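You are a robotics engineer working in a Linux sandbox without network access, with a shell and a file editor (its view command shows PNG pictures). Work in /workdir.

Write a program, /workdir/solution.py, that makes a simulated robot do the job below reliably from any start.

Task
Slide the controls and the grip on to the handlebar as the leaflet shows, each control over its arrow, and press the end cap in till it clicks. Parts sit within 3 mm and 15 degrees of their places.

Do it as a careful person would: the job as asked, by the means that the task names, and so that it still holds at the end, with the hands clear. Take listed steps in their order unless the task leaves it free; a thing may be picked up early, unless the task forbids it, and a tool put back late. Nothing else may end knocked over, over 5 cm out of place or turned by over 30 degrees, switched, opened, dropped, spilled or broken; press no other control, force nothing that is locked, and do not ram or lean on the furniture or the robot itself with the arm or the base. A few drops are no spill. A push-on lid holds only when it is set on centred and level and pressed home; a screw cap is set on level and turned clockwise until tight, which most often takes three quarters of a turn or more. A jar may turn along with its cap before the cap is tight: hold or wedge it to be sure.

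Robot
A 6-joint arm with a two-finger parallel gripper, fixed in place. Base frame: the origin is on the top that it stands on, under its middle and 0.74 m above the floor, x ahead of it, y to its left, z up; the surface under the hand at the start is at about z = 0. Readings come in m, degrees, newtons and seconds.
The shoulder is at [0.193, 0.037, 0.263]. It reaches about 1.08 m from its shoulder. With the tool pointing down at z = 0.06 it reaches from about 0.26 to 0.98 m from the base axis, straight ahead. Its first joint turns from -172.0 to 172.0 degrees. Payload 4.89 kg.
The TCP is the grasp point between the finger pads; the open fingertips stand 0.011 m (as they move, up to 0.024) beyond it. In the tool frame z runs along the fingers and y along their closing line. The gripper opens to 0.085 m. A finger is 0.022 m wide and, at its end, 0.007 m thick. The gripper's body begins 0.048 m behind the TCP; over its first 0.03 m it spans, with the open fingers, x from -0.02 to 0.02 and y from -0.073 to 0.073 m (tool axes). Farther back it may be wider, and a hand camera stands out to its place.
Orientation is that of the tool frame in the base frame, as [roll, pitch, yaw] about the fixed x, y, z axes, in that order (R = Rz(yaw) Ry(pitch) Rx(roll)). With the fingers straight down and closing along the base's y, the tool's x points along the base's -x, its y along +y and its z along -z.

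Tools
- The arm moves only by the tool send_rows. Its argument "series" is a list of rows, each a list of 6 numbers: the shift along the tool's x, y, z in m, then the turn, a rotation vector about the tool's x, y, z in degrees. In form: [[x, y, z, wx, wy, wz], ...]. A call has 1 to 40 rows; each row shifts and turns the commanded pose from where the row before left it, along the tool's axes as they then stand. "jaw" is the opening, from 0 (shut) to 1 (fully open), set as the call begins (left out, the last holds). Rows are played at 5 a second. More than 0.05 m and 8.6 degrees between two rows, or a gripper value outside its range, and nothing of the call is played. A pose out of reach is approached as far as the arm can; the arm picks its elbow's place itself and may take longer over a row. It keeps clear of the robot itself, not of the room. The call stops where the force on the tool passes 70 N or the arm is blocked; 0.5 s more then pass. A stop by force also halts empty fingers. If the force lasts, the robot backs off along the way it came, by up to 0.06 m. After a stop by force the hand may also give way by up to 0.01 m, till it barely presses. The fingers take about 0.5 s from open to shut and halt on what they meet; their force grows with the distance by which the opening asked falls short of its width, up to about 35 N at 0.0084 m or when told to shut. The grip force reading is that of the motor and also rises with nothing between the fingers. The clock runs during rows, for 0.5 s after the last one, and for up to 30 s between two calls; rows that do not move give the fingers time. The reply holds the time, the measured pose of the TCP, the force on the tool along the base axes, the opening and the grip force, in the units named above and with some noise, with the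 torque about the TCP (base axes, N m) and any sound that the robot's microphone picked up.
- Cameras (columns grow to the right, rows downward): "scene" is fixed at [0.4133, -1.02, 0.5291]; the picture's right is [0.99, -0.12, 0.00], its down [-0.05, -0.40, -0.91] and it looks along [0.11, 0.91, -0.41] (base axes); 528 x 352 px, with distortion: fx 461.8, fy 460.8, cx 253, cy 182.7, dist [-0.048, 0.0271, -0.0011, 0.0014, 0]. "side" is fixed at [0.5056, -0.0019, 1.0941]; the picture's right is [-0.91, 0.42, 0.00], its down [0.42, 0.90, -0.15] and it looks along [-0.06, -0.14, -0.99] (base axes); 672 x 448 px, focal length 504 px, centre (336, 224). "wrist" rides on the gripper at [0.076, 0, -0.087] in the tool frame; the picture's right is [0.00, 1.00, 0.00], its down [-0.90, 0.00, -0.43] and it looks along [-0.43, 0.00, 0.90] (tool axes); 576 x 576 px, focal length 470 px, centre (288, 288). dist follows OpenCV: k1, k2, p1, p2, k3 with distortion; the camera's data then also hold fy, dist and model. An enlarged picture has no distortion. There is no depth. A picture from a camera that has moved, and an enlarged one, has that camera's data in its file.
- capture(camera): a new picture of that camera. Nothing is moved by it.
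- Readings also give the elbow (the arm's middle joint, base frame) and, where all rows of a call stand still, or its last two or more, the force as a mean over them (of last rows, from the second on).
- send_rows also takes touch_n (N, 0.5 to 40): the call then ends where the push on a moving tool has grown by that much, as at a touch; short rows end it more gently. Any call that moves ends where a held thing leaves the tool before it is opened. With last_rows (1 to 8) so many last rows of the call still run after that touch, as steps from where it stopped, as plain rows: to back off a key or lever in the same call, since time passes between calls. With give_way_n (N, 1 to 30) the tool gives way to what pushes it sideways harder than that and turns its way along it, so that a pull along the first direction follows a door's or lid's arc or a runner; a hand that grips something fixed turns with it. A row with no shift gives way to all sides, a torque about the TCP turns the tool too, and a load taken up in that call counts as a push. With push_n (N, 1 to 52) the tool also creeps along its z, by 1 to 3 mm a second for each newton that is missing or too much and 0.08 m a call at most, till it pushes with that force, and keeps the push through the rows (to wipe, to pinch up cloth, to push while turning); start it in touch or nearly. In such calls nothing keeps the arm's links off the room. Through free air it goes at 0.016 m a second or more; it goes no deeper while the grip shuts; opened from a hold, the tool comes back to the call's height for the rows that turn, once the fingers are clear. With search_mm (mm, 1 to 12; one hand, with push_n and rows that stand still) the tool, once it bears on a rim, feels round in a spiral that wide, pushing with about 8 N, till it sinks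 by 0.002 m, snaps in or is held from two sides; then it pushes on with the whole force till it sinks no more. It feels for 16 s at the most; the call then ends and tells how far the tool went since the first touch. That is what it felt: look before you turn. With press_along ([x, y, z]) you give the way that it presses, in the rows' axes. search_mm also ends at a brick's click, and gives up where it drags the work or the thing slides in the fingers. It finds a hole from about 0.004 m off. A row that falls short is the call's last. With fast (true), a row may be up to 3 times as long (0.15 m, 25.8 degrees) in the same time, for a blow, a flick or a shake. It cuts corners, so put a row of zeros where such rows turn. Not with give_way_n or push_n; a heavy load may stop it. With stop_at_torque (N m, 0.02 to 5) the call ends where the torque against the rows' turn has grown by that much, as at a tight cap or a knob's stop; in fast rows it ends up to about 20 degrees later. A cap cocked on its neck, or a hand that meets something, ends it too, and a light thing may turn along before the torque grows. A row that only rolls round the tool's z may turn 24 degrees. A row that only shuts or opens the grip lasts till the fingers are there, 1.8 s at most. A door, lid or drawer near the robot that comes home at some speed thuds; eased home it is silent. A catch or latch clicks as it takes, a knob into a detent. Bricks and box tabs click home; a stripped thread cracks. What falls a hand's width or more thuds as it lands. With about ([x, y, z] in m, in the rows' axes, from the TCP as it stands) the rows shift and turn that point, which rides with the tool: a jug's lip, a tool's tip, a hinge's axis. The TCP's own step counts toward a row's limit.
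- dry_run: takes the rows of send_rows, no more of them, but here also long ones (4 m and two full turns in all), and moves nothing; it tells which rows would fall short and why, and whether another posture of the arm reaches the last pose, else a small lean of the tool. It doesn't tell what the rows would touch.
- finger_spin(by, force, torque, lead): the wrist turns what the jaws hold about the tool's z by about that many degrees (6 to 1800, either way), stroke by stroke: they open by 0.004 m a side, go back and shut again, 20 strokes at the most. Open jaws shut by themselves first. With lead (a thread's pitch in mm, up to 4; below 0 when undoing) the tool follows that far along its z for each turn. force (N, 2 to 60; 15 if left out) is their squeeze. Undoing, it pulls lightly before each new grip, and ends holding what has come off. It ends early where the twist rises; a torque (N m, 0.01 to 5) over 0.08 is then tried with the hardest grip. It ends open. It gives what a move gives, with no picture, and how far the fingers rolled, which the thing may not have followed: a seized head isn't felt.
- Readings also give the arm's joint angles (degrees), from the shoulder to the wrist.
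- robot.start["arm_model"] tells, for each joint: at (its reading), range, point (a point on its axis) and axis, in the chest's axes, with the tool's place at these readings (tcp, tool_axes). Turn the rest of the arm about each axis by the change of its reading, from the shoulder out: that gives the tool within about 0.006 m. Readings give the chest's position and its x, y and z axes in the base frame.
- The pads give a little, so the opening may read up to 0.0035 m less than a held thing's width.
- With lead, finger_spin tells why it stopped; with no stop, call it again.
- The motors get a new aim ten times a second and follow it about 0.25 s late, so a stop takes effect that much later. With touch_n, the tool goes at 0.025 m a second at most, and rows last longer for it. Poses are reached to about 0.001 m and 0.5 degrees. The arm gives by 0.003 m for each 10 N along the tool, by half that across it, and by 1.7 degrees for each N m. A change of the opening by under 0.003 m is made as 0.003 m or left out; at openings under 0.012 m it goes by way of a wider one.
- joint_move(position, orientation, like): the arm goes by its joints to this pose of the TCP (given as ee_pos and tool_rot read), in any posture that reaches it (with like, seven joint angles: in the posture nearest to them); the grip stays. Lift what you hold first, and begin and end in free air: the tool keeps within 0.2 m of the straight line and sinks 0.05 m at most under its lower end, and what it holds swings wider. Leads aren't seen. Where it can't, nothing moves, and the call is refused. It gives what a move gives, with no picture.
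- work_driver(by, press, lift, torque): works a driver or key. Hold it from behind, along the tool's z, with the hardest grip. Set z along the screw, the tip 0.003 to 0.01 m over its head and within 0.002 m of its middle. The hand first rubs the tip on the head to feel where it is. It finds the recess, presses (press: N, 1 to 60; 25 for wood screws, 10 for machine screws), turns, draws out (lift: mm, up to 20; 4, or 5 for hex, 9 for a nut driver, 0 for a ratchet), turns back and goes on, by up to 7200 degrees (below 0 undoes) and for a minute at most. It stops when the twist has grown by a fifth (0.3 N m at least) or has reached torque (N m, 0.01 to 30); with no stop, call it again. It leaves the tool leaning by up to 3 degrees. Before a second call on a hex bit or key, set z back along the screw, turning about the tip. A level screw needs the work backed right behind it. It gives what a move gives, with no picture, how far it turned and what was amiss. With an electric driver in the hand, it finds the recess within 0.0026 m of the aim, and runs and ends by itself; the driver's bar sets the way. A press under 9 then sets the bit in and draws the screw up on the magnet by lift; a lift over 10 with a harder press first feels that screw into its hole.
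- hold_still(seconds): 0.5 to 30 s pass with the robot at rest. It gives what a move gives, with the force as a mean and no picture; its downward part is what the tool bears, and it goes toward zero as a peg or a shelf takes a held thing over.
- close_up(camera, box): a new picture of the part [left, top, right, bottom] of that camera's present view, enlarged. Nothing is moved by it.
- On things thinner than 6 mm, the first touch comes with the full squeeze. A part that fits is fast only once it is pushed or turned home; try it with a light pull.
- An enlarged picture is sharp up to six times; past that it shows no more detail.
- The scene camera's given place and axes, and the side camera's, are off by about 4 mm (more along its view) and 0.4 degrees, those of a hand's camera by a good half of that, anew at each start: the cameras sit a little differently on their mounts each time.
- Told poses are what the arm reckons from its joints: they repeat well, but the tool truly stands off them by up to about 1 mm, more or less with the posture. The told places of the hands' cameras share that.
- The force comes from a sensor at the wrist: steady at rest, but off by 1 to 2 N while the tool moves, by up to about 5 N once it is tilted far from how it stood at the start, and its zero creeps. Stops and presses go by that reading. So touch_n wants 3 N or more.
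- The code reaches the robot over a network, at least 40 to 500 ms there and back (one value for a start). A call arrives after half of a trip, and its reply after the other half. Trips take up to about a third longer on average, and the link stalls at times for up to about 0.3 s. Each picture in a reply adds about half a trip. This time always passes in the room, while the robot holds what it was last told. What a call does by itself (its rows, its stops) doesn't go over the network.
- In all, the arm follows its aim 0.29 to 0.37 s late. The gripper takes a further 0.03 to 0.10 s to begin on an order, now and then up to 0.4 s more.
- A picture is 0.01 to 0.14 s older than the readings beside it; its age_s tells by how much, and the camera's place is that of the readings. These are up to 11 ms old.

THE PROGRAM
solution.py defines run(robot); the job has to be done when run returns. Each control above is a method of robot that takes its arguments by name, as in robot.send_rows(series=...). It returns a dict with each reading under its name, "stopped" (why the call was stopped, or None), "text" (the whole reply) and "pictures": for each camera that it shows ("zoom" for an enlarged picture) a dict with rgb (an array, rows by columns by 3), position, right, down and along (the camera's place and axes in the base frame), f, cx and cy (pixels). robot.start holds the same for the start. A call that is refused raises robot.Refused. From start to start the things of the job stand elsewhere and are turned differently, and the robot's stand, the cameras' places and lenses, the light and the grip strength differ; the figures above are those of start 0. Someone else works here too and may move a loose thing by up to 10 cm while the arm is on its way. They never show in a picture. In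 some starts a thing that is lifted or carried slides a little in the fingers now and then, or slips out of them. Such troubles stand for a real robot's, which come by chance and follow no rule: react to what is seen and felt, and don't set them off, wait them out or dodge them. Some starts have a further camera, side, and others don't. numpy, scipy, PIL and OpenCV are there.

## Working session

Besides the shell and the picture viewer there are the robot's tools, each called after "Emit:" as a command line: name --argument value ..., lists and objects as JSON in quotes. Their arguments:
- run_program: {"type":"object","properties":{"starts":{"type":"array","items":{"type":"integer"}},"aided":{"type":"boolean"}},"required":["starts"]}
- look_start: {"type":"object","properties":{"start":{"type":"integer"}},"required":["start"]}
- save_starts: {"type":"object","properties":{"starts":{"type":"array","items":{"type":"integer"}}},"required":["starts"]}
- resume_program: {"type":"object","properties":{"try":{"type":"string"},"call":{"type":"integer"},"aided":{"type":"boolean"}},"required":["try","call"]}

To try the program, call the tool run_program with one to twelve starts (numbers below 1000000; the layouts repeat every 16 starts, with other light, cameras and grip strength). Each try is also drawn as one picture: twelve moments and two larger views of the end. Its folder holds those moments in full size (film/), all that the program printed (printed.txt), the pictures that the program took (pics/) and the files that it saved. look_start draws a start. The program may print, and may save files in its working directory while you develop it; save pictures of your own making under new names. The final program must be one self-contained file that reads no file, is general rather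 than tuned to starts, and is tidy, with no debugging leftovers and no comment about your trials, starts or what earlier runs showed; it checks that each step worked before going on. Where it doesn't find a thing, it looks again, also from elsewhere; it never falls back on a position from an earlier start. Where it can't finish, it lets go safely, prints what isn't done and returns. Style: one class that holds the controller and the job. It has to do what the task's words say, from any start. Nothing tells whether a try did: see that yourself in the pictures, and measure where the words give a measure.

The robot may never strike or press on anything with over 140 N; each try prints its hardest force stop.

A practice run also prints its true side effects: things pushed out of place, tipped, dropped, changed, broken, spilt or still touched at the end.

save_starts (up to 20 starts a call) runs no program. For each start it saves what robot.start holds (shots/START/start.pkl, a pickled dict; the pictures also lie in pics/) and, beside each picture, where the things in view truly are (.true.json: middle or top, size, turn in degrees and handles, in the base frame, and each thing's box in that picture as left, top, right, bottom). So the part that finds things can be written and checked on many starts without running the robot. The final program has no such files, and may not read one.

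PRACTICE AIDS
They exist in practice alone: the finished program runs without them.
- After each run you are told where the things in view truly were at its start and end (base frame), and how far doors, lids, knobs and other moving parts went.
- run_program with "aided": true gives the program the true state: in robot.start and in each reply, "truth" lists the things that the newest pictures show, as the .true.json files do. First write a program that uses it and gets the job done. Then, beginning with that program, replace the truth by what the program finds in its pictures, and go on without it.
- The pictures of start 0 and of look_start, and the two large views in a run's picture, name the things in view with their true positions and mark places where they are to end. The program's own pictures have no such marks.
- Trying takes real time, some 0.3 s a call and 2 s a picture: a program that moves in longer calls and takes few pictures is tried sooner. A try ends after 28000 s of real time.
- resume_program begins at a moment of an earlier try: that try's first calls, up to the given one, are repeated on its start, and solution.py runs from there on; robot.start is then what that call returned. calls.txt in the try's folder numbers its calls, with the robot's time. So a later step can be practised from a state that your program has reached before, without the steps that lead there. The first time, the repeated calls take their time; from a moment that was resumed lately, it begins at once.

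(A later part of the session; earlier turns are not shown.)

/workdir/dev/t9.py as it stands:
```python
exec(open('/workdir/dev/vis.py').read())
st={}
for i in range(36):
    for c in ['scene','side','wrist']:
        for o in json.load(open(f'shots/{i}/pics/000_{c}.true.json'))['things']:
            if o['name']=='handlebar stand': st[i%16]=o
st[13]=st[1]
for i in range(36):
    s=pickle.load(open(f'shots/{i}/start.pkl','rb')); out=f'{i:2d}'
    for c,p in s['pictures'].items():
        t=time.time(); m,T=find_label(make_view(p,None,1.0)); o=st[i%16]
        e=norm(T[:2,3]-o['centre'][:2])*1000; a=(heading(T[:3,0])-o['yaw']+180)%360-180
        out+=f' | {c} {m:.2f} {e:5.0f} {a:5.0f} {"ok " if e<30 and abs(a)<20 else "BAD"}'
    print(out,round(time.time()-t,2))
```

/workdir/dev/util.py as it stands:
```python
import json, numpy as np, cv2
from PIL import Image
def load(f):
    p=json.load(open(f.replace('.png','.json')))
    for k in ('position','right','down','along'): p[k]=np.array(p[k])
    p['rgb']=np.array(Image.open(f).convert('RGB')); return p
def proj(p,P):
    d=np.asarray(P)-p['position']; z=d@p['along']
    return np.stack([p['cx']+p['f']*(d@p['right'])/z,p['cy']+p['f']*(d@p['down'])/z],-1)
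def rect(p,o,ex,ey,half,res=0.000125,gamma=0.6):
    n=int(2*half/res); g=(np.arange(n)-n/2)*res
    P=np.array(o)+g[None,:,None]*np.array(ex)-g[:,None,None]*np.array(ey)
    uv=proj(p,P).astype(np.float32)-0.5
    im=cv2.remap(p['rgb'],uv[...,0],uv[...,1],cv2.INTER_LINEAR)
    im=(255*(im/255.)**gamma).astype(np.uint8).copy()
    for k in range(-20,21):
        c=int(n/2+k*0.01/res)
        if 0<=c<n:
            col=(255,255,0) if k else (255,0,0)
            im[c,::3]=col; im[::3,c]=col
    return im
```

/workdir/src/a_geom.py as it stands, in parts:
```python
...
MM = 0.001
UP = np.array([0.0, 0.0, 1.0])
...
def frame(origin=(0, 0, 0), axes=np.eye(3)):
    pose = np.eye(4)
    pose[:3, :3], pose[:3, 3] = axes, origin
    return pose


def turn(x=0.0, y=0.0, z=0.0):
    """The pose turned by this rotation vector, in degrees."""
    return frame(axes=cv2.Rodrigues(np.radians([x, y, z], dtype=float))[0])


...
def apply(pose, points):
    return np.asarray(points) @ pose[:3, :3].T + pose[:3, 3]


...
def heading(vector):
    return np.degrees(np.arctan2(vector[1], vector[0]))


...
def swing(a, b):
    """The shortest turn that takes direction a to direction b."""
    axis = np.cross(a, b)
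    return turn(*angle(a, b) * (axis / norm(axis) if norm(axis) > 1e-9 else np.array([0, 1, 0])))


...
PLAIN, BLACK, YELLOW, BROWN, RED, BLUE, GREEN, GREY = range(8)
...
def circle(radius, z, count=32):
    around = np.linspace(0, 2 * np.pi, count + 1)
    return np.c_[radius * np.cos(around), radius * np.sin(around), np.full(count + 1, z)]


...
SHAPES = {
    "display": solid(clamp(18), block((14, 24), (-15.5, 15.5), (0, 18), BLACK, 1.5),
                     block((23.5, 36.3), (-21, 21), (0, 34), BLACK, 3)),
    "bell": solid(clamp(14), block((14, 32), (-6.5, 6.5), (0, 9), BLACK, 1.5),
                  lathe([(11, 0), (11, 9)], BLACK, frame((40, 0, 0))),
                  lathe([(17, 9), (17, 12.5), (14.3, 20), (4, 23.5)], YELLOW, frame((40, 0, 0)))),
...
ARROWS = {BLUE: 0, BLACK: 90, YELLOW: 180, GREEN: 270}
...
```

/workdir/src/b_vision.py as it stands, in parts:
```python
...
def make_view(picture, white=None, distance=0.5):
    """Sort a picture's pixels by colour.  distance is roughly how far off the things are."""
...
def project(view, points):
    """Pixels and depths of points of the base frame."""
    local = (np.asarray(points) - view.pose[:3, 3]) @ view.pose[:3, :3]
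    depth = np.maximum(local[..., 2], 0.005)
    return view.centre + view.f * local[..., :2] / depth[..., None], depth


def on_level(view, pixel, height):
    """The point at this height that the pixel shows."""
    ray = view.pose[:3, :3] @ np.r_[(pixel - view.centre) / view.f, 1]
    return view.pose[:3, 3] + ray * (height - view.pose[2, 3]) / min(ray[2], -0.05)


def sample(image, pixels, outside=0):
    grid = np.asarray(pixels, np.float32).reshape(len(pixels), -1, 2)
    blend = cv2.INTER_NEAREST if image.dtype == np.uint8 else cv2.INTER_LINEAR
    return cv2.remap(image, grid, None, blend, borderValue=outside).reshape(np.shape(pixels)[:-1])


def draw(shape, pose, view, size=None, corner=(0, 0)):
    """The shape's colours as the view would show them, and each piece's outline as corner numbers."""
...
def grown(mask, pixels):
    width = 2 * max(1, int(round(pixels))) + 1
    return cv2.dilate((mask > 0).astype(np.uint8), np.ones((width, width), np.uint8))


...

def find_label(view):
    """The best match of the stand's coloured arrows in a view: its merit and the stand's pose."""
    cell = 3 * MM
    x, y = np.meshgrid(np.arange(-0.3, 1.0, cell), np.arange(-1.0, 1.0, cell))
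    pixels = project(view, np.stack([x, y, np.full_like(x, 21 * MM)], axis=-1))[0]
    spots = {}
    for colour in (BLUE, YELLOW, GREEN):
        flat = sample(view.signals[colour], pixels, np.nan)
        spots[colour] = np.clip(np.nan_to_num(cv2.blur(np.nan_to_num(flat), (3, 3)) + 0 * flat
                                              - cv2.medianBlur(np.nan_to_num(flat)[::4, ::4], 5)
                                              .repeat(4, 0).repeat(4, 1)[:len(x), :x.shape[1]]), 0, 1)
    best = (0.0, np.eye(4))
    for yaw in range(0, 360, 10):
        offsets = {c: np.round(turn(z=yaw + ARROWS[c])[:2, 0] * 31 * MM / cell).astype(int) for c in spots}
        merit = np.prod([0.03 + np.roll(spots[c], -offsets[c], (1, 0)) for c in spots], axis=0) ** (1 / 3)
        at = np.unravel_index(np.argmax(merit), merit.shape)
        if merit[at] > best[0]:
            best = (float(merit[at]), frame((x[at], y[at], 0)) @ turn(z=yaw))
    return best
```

View /workdir/pics/a.png

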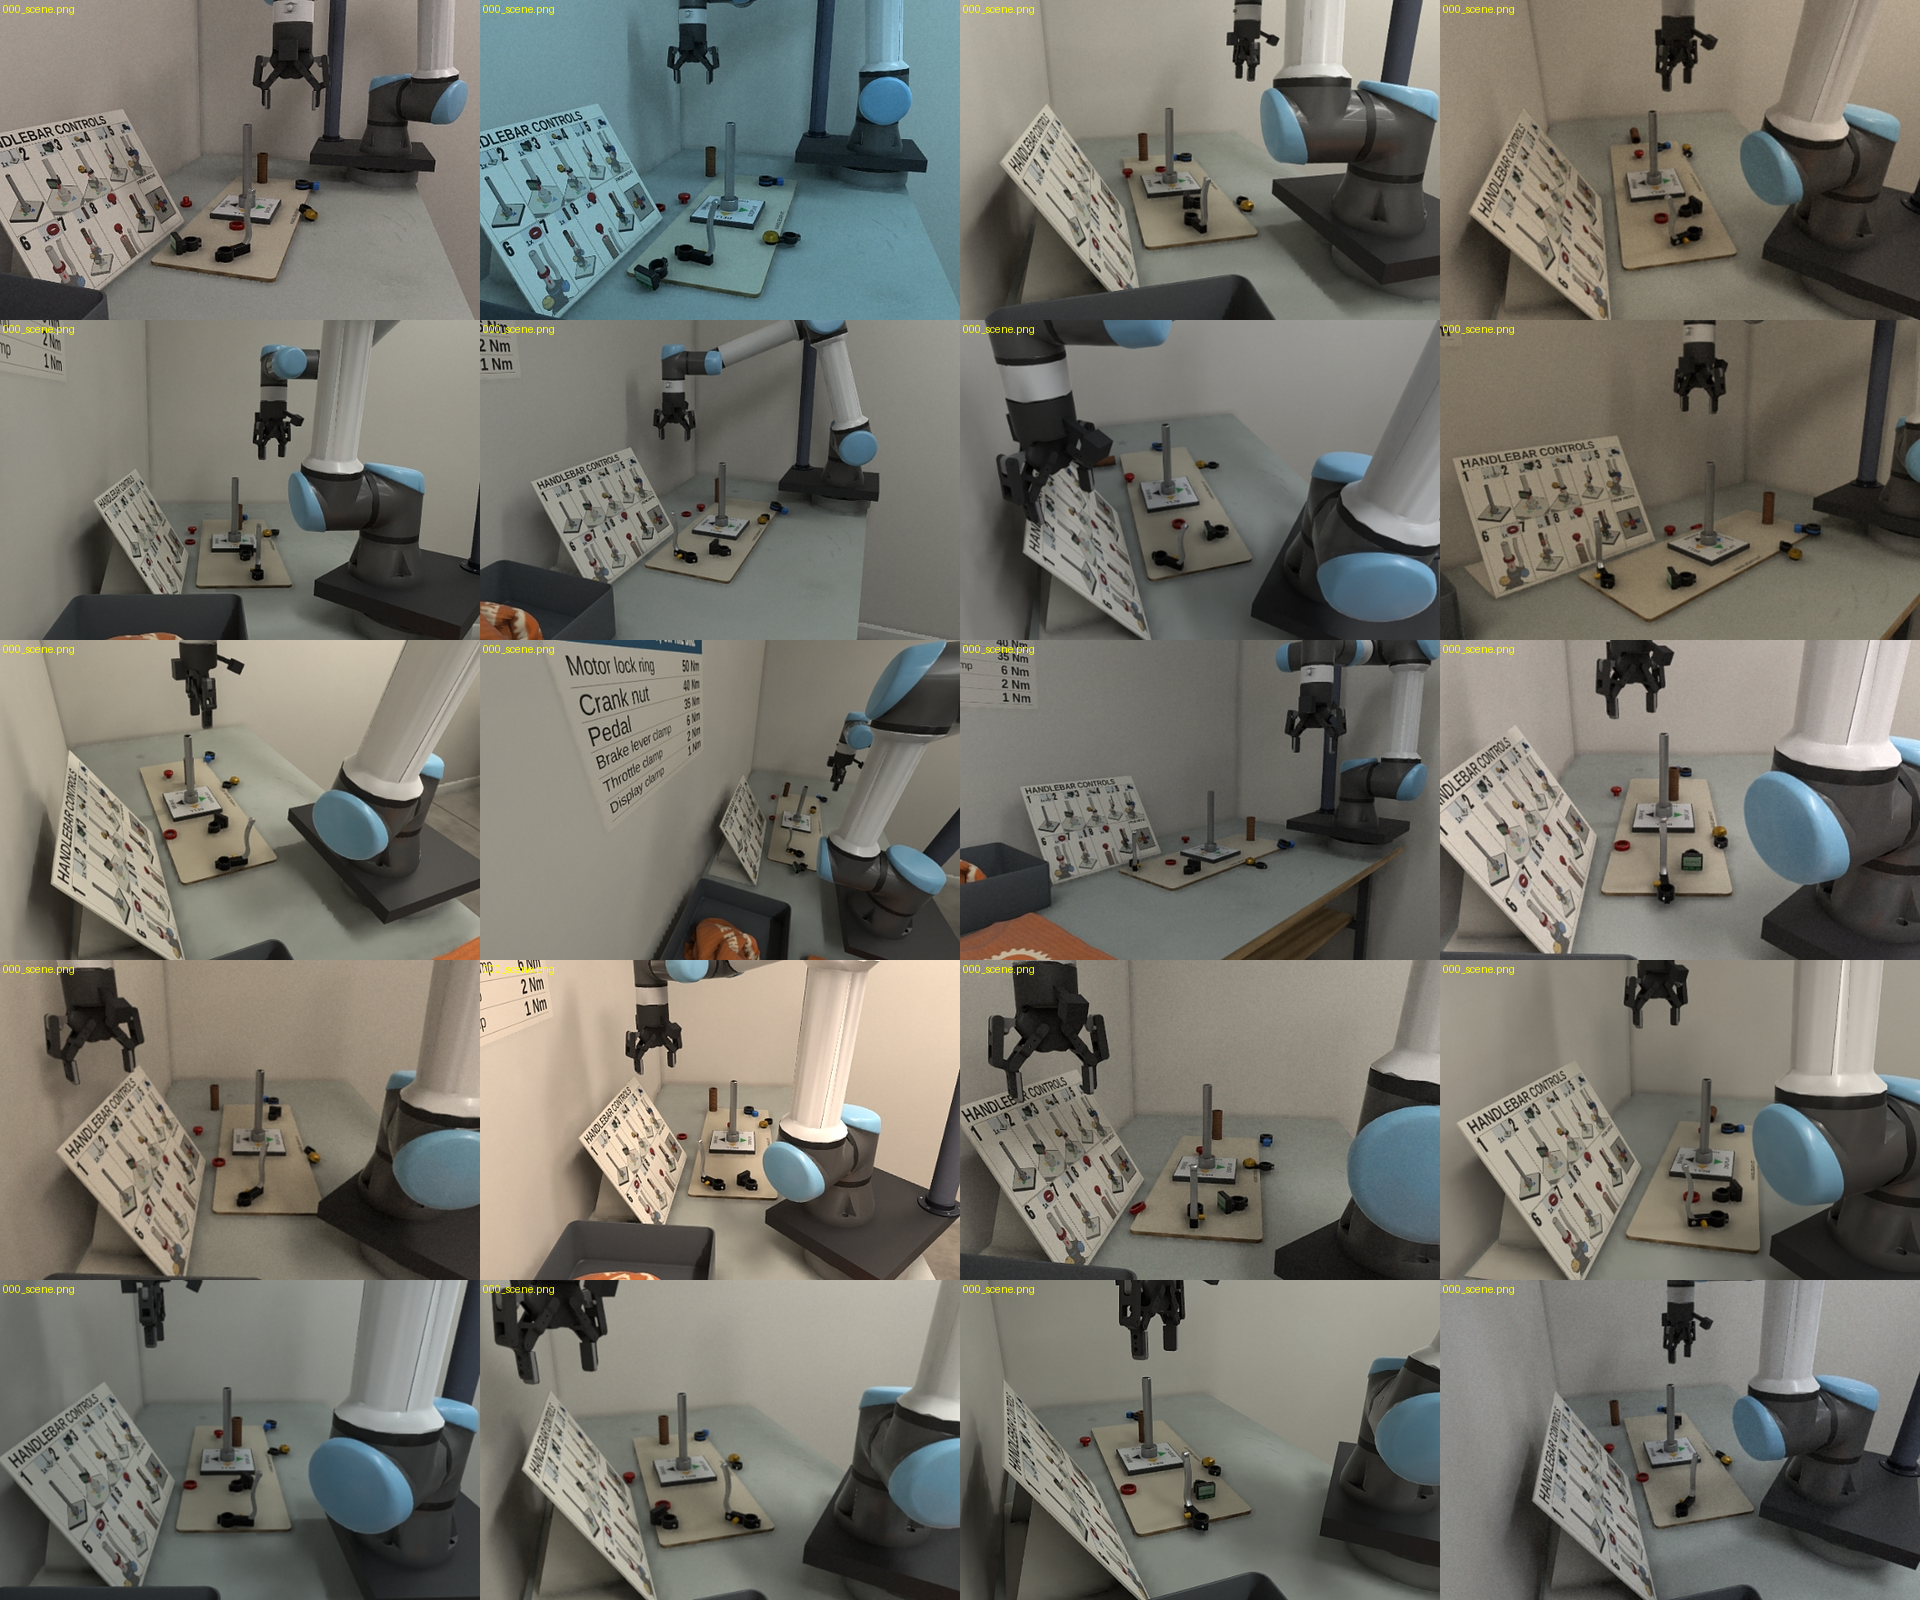

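```bash
cd /workdir; python3 - <<'E'
p='src/b_vision.py'; s=open(p).read()
s=s[:s.index('def find_label(')]+'''def level_grid(centre, half, cell, height):
    steps = np.arange(-half, half + cell / 2, cell)
    x, y = np.meshgrid(centre[0] + steps, centre[1] + steps)
    return np.stack([x, y, np.full_like(x, height)], axis=-1)


def find_board(view):
    """The best match of a tan board with a white label on a grey table: its merit and its pose."""
    cell = 6 * MM
    ground = level_grid((0, 0), 1.3, cell, 12 * MM)
    layers = []
    for signal, span in ((view.signals[YELLOW], 0.15), (np.log(view.rgb.sum(2) + 9), 0.3)):
        flat = sample(cv2.blur(signal, (3, 1)), project(view, ground)[0], np.nan)
        seen = np.isfinite(flat).astype(np.float32)
        flat = np.nan_to_num(flat)
        around = cv2.blur(flat, (61, 61)) / (cv2.blur(seen, (61, 61)) + 1e-3)
        layers.append(np.clip((flat - around) / span, -1, 1) * seen)
    patch = level_grid((0, 0), 0.36, cell, 0)
    best = (0.0, np.eye(4))
    for yaw in range(0, 180, 5):
        x, y, _ = np.abs(apply(turn(z=-yaw), patch)).transpose(2, 0, 1)
        label = np.maximum(x, y) < 0.068
        board = (x < 0.31) & (y < 0.12) & (np.maximum(x, y) > 0.09)
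        table = (x < 0.35) & (y < 0.165) & ((x > 0.32) | (y > 0.13))
        label, board, table = (region.astype(np.float32) / region.sum() for region in (label, board, table))
        merit = np.prod([np.clip(cv2.filter2D(layer, -1, kernel), 0, 1) for layer, kernel in (
            (layers[0], board - table), (layers[0], board - label), (layers[1], label - table))], axis=0)
        at = np.unravel_index(np.argmax(merit), merit.shape)
        if merit[at] > best[0] ** 3:
            best = (float(merit[at]) ** (1 / 3), frame((*ground[at][:2], 0)) @ turn(z=yaw))
    return best


def find_label(view, near):
    """The best match of the stand's coloured arrows round a place: its merit and the stand's pose."""
    cell = 2 * MM
    ground = level_grid(near, 0.3, cell, 21 * MM)
    labels = sample(view.labels, project(view, ground)[0])
    spots = {colour: cv2.blur((labels == colour).astype(np.float32), (7, 7)) for colour in (BLUE, YELLOW, GREEN)}
    best = (0.0, np.eye(4))
    for yaw in range(0, 360, 5):
        offsets = {c: np.round(turn(z=yaw + ARROWS[c])[:2, 0] * 31 * MM / cell).astype(int) for c in spots}
        merit = np.mean([np.roll(spots[c], -offsets[c], (1, 0)) for c in spots], axis=0)
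        at = np.unravel_index(np.argmax(merit), merit.shape)
        if merit[at] > best[0]:
            best = (float(merit[at]), frame((*ground[at][:2], 0)) @ turn(z=yaw))
    return best
'''
open(p,'w').write(s)
s=open('dev/t9.py').read().replace("find_label(make_view(p,None,1.0))","find_board(make_view(p,None,1.0))").replace("+180)%360-180","+90)%180-90").replace("e<30","e<45")
open('dev/t9.py','w').write(s)
E
python3 dev/t9.py
```

```text
 0 | scene 0.64   390     5 BAD | wrist 0.48   261    80 BAD | side 0.68   728    60 BAD 0.57
 1 | scene 0.54   429    15 BAD | wrist 0.46   384     0 BAD | side 0.65   298   -80 BAD 0.58
 2 | scene 0.59  1568    85 BAD | wrist 0.45   261   -80 BAD | side 0.68    20     0 ok  0.58
 3 | scene 0.59  1173     0 BAD | wrist 0.57   284    80 BAD | side 0.75   324   -60 BAD 0.54
 4 | scene 0.73     2     0 ok  | wrist 0.46     4     0 ok  | side 0.81   766   -65 BAD 0.55
 5 | scene 0.61   291   -90 BAD | wrist 0.44     3     0 ok  | side 0.63   362   -85 BAD 0.53
 6 | scene 0.61   463    60 BAD | wrist 0.50   372    20 BAD | side 0.70   837   -65 BAD 0.53
 7 | scene 0.78  1769    85 BAD | wrist 0.34    14     0 ok  | side 0.72     7     5 ok  0.53
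 8 | scene 0.69   279   -90 BAD | wrist 0.25   485    70 BAD | side 0.83   994   -55 BAD 0.55
 9 | scene 0.53    12     5 ok  | wrist 0.53     1     5 ok  | side 0.63     6     5 ok  0.54
10 | scene 0.59    11     0 ok  | wrist 0.38     3     5 ok  | side 0.75   916    20 BAD 0.54
11 | scene 0.75   771   -75 BAD | wrist 0.56     4     0 ok  | side 0.75    14     5 ok  0.54
12 | scene 0.69     4     5 ok  | wrist 0.57     2     0 ok  | side 0.89    13     0 ok  0.54
13 | scene 0.65   534    10 BAD | wrist 0.59   657   -40 BAD | side 0.61     8     0 ok  0.54
14 | scene 0.63   302    85 BAD | wrist 0.46    20     0 ok  | side 0.79   991   -30 BAD 0.56
15 | scene 0.58   739   -35 BAD | wrist 0.19   318    75 BAD | side 0.65     7     5 ok  0.55
16 | scene 0.76   278    85 BAD | wrist 0.21   351    15 BAD | side 0.58     2     0 ok  0.54
17 | scene 0.73  1252   -85 BAD | wrist 0.49     7     5 ok  | side 0.71   495   -20 BAD 0.54
18 | scene 0.81  1531   -85 BAD | wrist 0.51     9     5 ok  | side 0.63   114     5 BAD 0.54
19 | scene 0.73   987   -15 BAD | wrist 0.51     7    -5 ok  | side 0.74   620    15 BAD 0.55
20 | scene 0.55   978    45 BAD | wrist 0.23   379    10 BAD | side 0.69     6     0 ok  0.58
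21 | scene 0.70   230   -65 BAD | wrist 0.33    14     0 ok  | side 0.69   853    30 BAD 0.56
22 | scene 0.72   931   -55 BAD | wrist 0.50    23     0 ok  | side 0.88   832   -80 BAD 0.56
23 | scene 0.56    14     5 ok  | wrist 0.44   387    10 BAD | side 0.67     5     0 ok  0.54
24 | scene 0.75   291   -90 BAD | wrist 0.47   249   -85 BAD | side 0.68    21     0 ok  0.54
25 | scene 0.55     9     5 ok  | wrist 0.45   265   -85 BAD | side 0.70   569    15 BAD 0.53
26 | scene 0.59   418    30 BAD | wrist 0.25     7     5 ok  | side 0.69     3     0 ok  0.53
27 | scene 0.71   278   -90 BAD | wrist 0.20   378    20 BAD | side 0.54     2     5 ok  0.51
28 | scene 0.86   722   -70 BAD | wrist 0.60     4     5 ok  | side 0.67     4     0 ok  0.52
29 | scene 0.68  1430   -45 BAD | wrist 0.64    14     0 ok  | side 0.70     6     0 ok  0.52
30 | scene 0.56   333    80 BAD | wrist 0.37    12     5 ok  | side 0.66     8     0 ok  0.51
31 | scene 0.72   986   -50 BAD | wrist 0.49   394    20 BAD | side 0.61   288   -10 BAD 0.51
32 | scene 0.75   830   -60 BAD | wrist 0.20   474    55 BAD | side 0.63     2     5 ok  0.54
33 | scene 0.73  1470   -85 BAD | wrist 0.55     7     5 ok  | side 0.66     1     0 ok  0.52
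34 | scene 0.67  1568    15 BAD | wrist 0.42   397    15 BAD | side 0.70   576    10 BAD 0.51
35 | scene 0.60   616   -90 BAD | wrist 0.34     3     0 ok  | side 0.71   768    85 BAD 0.52
```

```bash
cd /workdir; python3 - <<'E'
p='src/b_vision.py'; s=open(p).read()
a=s.index('def find_board('); b=s.index('def find_label(')
s=s[:a]+'''def find_board(view):
    """The best match of a tan board with a white label on a grey table: its merit and its pose."""
    cell = 6 * MM
    x, y = np.abs(np.meshgrid(np.arange(-58, 59) * cell, np.arange(-26, 27) * cell))
    label, board = np.maximum(x, y) < 0.071, (x < 0.31) & (y < 0.12)
    pattern = np.dstack([board & ~label, 0.2 * board + 0.3 * label]).astype(np.float32)
    layers = np.dstack([view.signals[YELLOW] / 0.22, np.log(view.rgb.sum(2) + 9)])
    layers = np.clip(layers - np.median(layers, axis=(0, 1)), [-1.5, -0.6], [2, 0.8]).astype(np.float32)
    best = (0.0, np.eye(4))
    for yaw in range(0, 180, 5):
        ground = apply(turn(z=yaw), level_grid((0, 0), 1.2, cell, 12 * MM))
        pixels = project(view, ground)[0].astype(np.float32)
        flat = cv2.remap(layers, pixels, None, cv2.INTER_LINEAR)
        merit = cv2.matchTemplate(flat + 0.2 * (np.indices(flat.shape).sum(0) % 2).astype(np.float32),
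                                  pattern, cv2.TM_CCOEFF_NORMED)
        centres = ground[26:-26, 58:-58]
        merit *= (norm(centres, axis=2) < 0.9) & (sample(view.hidden, pixels[26:-26, 58:-58], 1) == 0)
        at = np.unravel_index(np.argmax(merit), merit.shape)
        if merit[at] > best[0]:
            best = (float(merit[at]), frame((*centres[at][:2], 0)) @ turn(z=yaw))
    return best


'''+s[b:]
open(p,'w').write(s)
E
python3 dev/t9.py
```

```text
 0 | scene 0.50    34     0 ok  | wrist 0.26   282   -90 BAD | side 0.61    15     0 ok  0.66
 1 | scene 0.38  1264     5 BAD | wrist 0.35    20     0 ok  | side 0.63     5     0 ok  0.66
 2 | scene 0.42   872     0 BAD | wrist 0.30     9     5 ok  | side 0.60    11     0 ok  0.67
 3 | scene 0.37    17     0 ok  | wrist 0.37    17     0 ok  | side 0.47     8     5 ok  0.67
 4 | scene 0.58     5     0 ok  | wrist 0.55     8     0 ok  | side 0.58    24     0 ok  0.69
 5 | scene 0.45    23     0 ok  | wrist 0.43    11     0 ok  | side 0.36   375     0 BAD 0.66
 6 | scene 0.42    46     0 BAD | wrist 0.52    11     0 ok  | side 0.57    18     0 ok  0.65
 7 | scene 0.42    54     0 BAD | wrist 0.30    11     0 ok  | side 0.59    17     0 ok  0.65
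 8 | scene 0.47    13     0 ok  | wrist 0.16   516    60 BAD | side 0.58    13     0 ok  0.66
 9 | scene 0.39  1157    20 BAD | wrist 0.44     5     0 ok  | side 0.58    11     0 ok  0.65
10 | scene 0.59    16     0 ok  | wrist 0.45     6     0 ok  | side 0.62     5     0 ok  0.64
11 | scene 0.54     6     5 ok  | wrist 0.41    11     0 ok  | side 0.52    11     0 ok  0.63
12 | scene 0.50     9    -5 ok  | wrist 0.46    16     0 ok  | side 0.59     3     0 ok  0.65
13 | scene 0.38    31     0 ok  | wrist 0.27   693     0 BAD | side 0.62    11     0 ok  0.65
14 | scene 0.43    14     0 ok  | wrist 0.33    11     0 ok  | side 0.61    12     0 ok  0.66
15 | scene 0.43    22    -5 ok  | wrist 0.13   297    75 BAD | side 0.61    21     0 ok  0.67
16 | scene 0.39    11     0 ok  | wrist 0.19    96     0 BAD | side 0.57    15     0 ok  0.67
17 | scene 0.50  1197     5 BAD | wrist 0.41     5     0 ok  | side 0.60    11     0 ok  0.65
18 | scene 0.40    33     0 ok  | wrist 0.47    12     0 ok  | side 0.33   254   -90 BAD 0.67
19 | scene 0.59    11     0 ok  | wrist 0.35     6     0 ok  | side 0.61     5     0 ok  0.69
20 | scene 0.49    33     0 ok  | wrist 0.20   394     5 BAD | side 0.62     5     0 ok  0.66
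21 | scene 0.53    15     0 ok  | wrist 0.38     2     0 ok  | side 0.53    14     0 ok  0.66
22 | scene 0.45    22     0 ok  | wrist 0.34    11     0 ok  | side 0.54    23     0 ok  0.66
23 | scene 0.41    33     0 ok  | wrist 0.38    17     0 ok  | side 0.60     6     0 ok  0.65
24 | scene 0.53    12    -5 ok  | wrist 0.35    19     0 ok  | side 0.59     9     0 ok  0.67
25 | scene 0.39  1029    20 BAD | wrist 0.38     6     0 ok  | side 0.55     2     0 ok  0.69
26 | scene 0.49    11     0 ok  | wrist 0.21    21    10 ok  | side 0.66     5     0 ok  0.69
27 | scene 0.42    12     0 ok  | wrist 0.15   479   -55 BAD | side 0.61    16     0 ok  0.7
28 | scene 0.57     9     0 ok  | wrist 0.38    16     0 ok  | side 0.58     9     0 ok  0.69
29 | scene 0.46    45     0 ok  | wrist 0.48    14     0 ok  | side 0.63    12     0 ok  0.68
30 | scene 0.44    22     0 ok  | wrist 0.36   382     5 BAD | side 0.66    17     0 ok  0.68
31 | scene 0.43    20     0 ok  | wrist 0.41     5    -5 ok  | side 0.33    19   -10 ok  0.71
32 | scene 0.51    28     0 ok  | wrist 0.15   310    80 BAD | side 0.62    11     0 ok  0.7
33 | scene 0.43    23     0 ok  | wrist 0.43     9     0 ok  | side 0.62    12     0 ok  0.7
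34 | scene 0.38  1171    15 BAD | wrist 0.34    17     0 ok  | side 0.54     5     0 ok  0.7
35 | scene 0.38    28     0 ok  | wrist 0.36     7     0 ok  | side 0.51    23     0 ok  0.68
```

```bash
cd /workdir; python3 - <<'E'
p='src/b_vision.py'; s=open(p).read()
s=s[:s.index('def level_grid(')]+'''def find_label(view):
    """The best match of the stand's coloured arrows in a view: its merit and the stand's pose."""
    cell = 2.5 * MM
    x, y = np.meshgrid(*[np.arange(-1.0, 1.0, cell)] * 2)
    labels = sample(view.labels, project(view, np.dstack([x, y, np.full_like(x, 21 * MM)]))[0])
    spots = {}
    for colour, weight in ((GREEN, 0.6), (BLUE, 0.3), (YELLOW, 0.3)):
        mask = (labels == colour).astype(np.float32)
        spots[colour] = weight * np.maximum(cv2.blur(mask, (5, 5)) - 1.5 * cv2.blur(mask, (23, 23)), 0)
    best = (0.0, np.eye(4))
    for yaw in range(0, 360, 5):
        offsets = {c: np.round(turn(z=yaw + ARROWS[c])[:2, 0] * 31 * MM / cell).astype(int) for c in spots}
        merit = sum(np.roll(spots[c], -offsets[c], (1, 0)) for c in spots)
        at = np.unravel_index(np.argmax(merit), merit.shape)
        if merit[at] > best[0]:
            best = (float(merit[at]), frame((x[at], y[at], 0)) @ turn(z=yaw))
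    return best


def agreement(canvas, labels, hidden):
    """How well a drawn shape covers pixels of its colours and no others, at each place in a window."""
    size = np.sqrt(np.count_nonzero(canvas))
    filled = cv2.morphologyEx(grown(canvas, 0), cv2.MORPH_CLOSE, np.ones((int(size * 0.7) | 1,) * 2),
                              borderType=cv2.BORDER_CONSTANT, borderValue=0)
    rim = (grown(canvas, 0.2 * size) > 0) & (filled == 0)
    bore = (filled > 0) & (grown(canvas, 0) == 0)
    total, merit = 0.0, 0.0
    for colour in set(np.unique(canvas)) - {PLAIN, GREY}:
        weight = 1.0 if colour == BLACK else 2.0
        want = canvas == colour
        total += weight * want.sum()
        kernel = weight * (want - 0.8 * (rim | (bore & (colour != BLACK))) - 0.8 * ((canvas > 0) & ~want
                                                                                 & (colour != BLACK)))
        seen = np.where(hidden > 0, 0.3, labels == colour)
        merit = merit + cv2.matchTemplate(seen.astype(np.float32), kernel.astype(np.float32), cv2.TM_CCORR)
    return merit / max(total, 1)


def find_part(name, view, places, floor):
    """Try the part in all its ways of lying near each place: (merit, pose), best first."""
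    shape, found = SHAPES[name], []
    for place in places:
        centre, depth = project(view, place)
        span = int(1.25 * shape.radius * view.f / depth) + 4
        slack = int(0.03 * view.f / depth)
        reach = np.arange(-span - slack, span + slack + 1)
        window = np.round(centre) + np.dstack(np.meshgrid(reach, reach))
        labels, hidden = sample(view.labels, window), sample(view.hidden, window, 1)
        for rank, up in enumerate(RESTS[name]):
            for yaw in range(0, 360, 360 if name in ROUND and not any(up[:2]) else 15):
                pose = resting(shape, up, yaw, place, floor(place))
                canvas = draw(shape, pose, view, (2 * span + 1,) * 2, np.round(centre) - span)[0]
                _, merit, _, at = cv2.minMaxLoc(agreement(canvas, labels, hidden))
                height = apply(pose, shape.middle)[2]
                slid = on_level(view, centre + at - slack, height) - on_level(view, centre, height)
                found.append((merit - 0.04 * (rank > 0), rank, frame(slid) @ pose))
    return sorted(found, key=lambda match: -match[0])


def resting(shape, up, yaw, place, level):
    """The shape lying with its own direction up on top, its middle over the place."""
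    pose = turn(z=yaw) @ swing(up, UP)
    middle = apply(pose, shape.middle)
    lowest = apply(pose, shape.corners)[:, 2].min()
    return frame((place[0] - middle[0], place[1] - middle[1], level - lowest)) @ pose


def blobs(view, colour):
    """Where patches of this colour lie, taken to be at about a part's height."""
    mask = ((view.labels == colour) & (view.hidden == 0)).astype(np.uint8)
    thickness = cv2.distanceTransform(cv2.morphologyEx(mask, cv2.MORPH_CLOSE, np.ones((3, 3))), cv2.DIST_L2, 3)
    scale = view.f / view.pose[2, 3]
    weight = cv2.GaussianBlur(grown(thickness > 1.8 * MM * scale, 0).astype(np.float32), (0, 0), 0.012 * scale)
    places = []
    while len(places) < 14:
        _, most, _, at = cv2.minMaxLoc(weight)
        if most < 0.08:
            break
        places.append(on_level(view, np.array(at), 0.02))
        cv2.circle(weight, at, int(0.045 * scale), 0, -1)
    return places
'''
open(p,'w').write(s)
p='src/a_geom.py'; s=open(p).read()
s+='''ROUND = ("collar", "grip", "cap")
MARK = {"display": BLACK, "bell": YELLOW, "lever": YELLOW, "throttle": BLUE,
        "collar": RED, "grip": BROWN, "cap": RED}
# The ways a part can lie, each as the direction of its own frame that is then on top.
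RESTS = {
    "display": [(0, 0, 1), (-1, 0, 0), (0, 1, 0), (0, -1, 0), (-0.4, 0, -1), (1, 0, -0.5)],
    "bell": [(0, 0, 1), (0.2, 0, -1), (0, 1, 0), (0, -1, 0)],
    "lever": [(0, 0, 1), (0, 1, 0.1), (0, -1, 0.1)],
    "throttle": [(0, 0, 1), (0.2, 1, 0), (0.2, -1, 0)],
    "collar": [(0, 0, 1), (1, 0, 0)],
    "grip": [(0, 0, 1), (1, 0, 0)],
    "cap": [(0, 0, 1), (0, 0, -1), (1, 0, 0.5)],
}
'''
open(p,'w').write(s)
E
cat > dev/t10.py <<'E'
exec(open('/workdir/dev/vis.py').read())
st={}
for i in range(36):
    for c in ['scene','side','wrist']:
        for o in json.load(open(f'shots/{i}/pics/000_{c}.true.json'))['things']:
            if o['name']=='handlebar stand': st[i%16]=o
st[13]=st[1]
for i in range(0,36,2):
    s=pickle.load(open(f'shots/{i}/start.pkl','rb')); out=f'{i:2d}'
    for c,p in s['pictures'].items():
        t=time.time(); m,T=find_label(make_view(p,None,1.0)); o=st[i%16]
        e=norm(T[:2,3]-o['centre'][:2])*1000; a=(heading(T[:3,0])-o['yaw']+180)%360-180
        out+=f' | {c} {m:.2f} {e:5.0f} {a:5.0f} {"ok " if e<30 and abs(a)<20 else "BAD"}'
    print(out,round(time.time()-t,2))
E
python3 dev/t10.py
```

```text
 0 | scene 0.84     6     0 ok  | wrist 0.61     5    -5 ok  | side 0.88     4     0 ok  0.07
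 2 | scene 0.56     0     0 ok  | wrist 0.27   255  -180 BAD | side 0.91     5     0 ok  0.07
 4 | scene 0.96     4     0 ok  | wrist 0.99     2     0 ok  | side 0.94     5     0 ok  0.08
 6 | scene 0.19   231    45 BAD | wrist 1.00     1     0 ok  | side 0.99     5     0 ok  0.08
 8 | scene 0.50    21     0 ok  | wrist 0.25   433    45 BAD | side 0.82     1     0 ok  0.08
10 | scene 0.41     8     0 ok  | wrist 0.87     2    -5 ok  | side 0.87     2     0 ok  0.07
12 | scene 0.24   307    90 BAD | wrist 0.97     2     0 ok  | side 0.87     3     0 ok  0.08
14 | scene 0.44    11    45 BAD | wrist 0.75     6     0 ok  | side 0.97     5     0 ok  0.08
16 | scene 0.31    35     0 BAD | wrist 0.27   258    45 BAD | side 1.01     4     0 ok  0.08
18 | scene 0.23   617  -180 BAD | wrist 0.77     4     0 ok  | side 0.66     7     0 ok  0.07
20 | scene 0.49    13     0 ok  | wrist 0.23   377    45 BAD | side 0.98     5     0 ok  0.08
22 | scene 0.74     7     0 ok  | wrist 0.81     5     0 ok  | side 0.97     3     0 ok  0.08
24 | scene 0.99     6     0 ok  | wrist 0.82     1     0 ok  | side 0.97     4     0 ok  0.08
26 | scene 0.29    15    -5 ok  | wrist 0.31   265   170 BAD | side 0.86     0     0 ok  0.08
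28 | scene 0.84     4     0 ok  | wrist 0.94     2    -5 ok  | side 0.76     3     0 ok  0.08
30 | scene 0.61     3     0 ok  | wrist 0.25   258   175 BAD | side 1.00     3     0 ok  0.07
32 | scene 0.86     6     0 ok  | wrist 0.27   244   175 BAD | side 1.00     4     0 ok  0.08
34 | scene 0.43    44     0 BAD | wrist 0.74     0     5 ok  | side 0.49     0     5 ok  0.09
```

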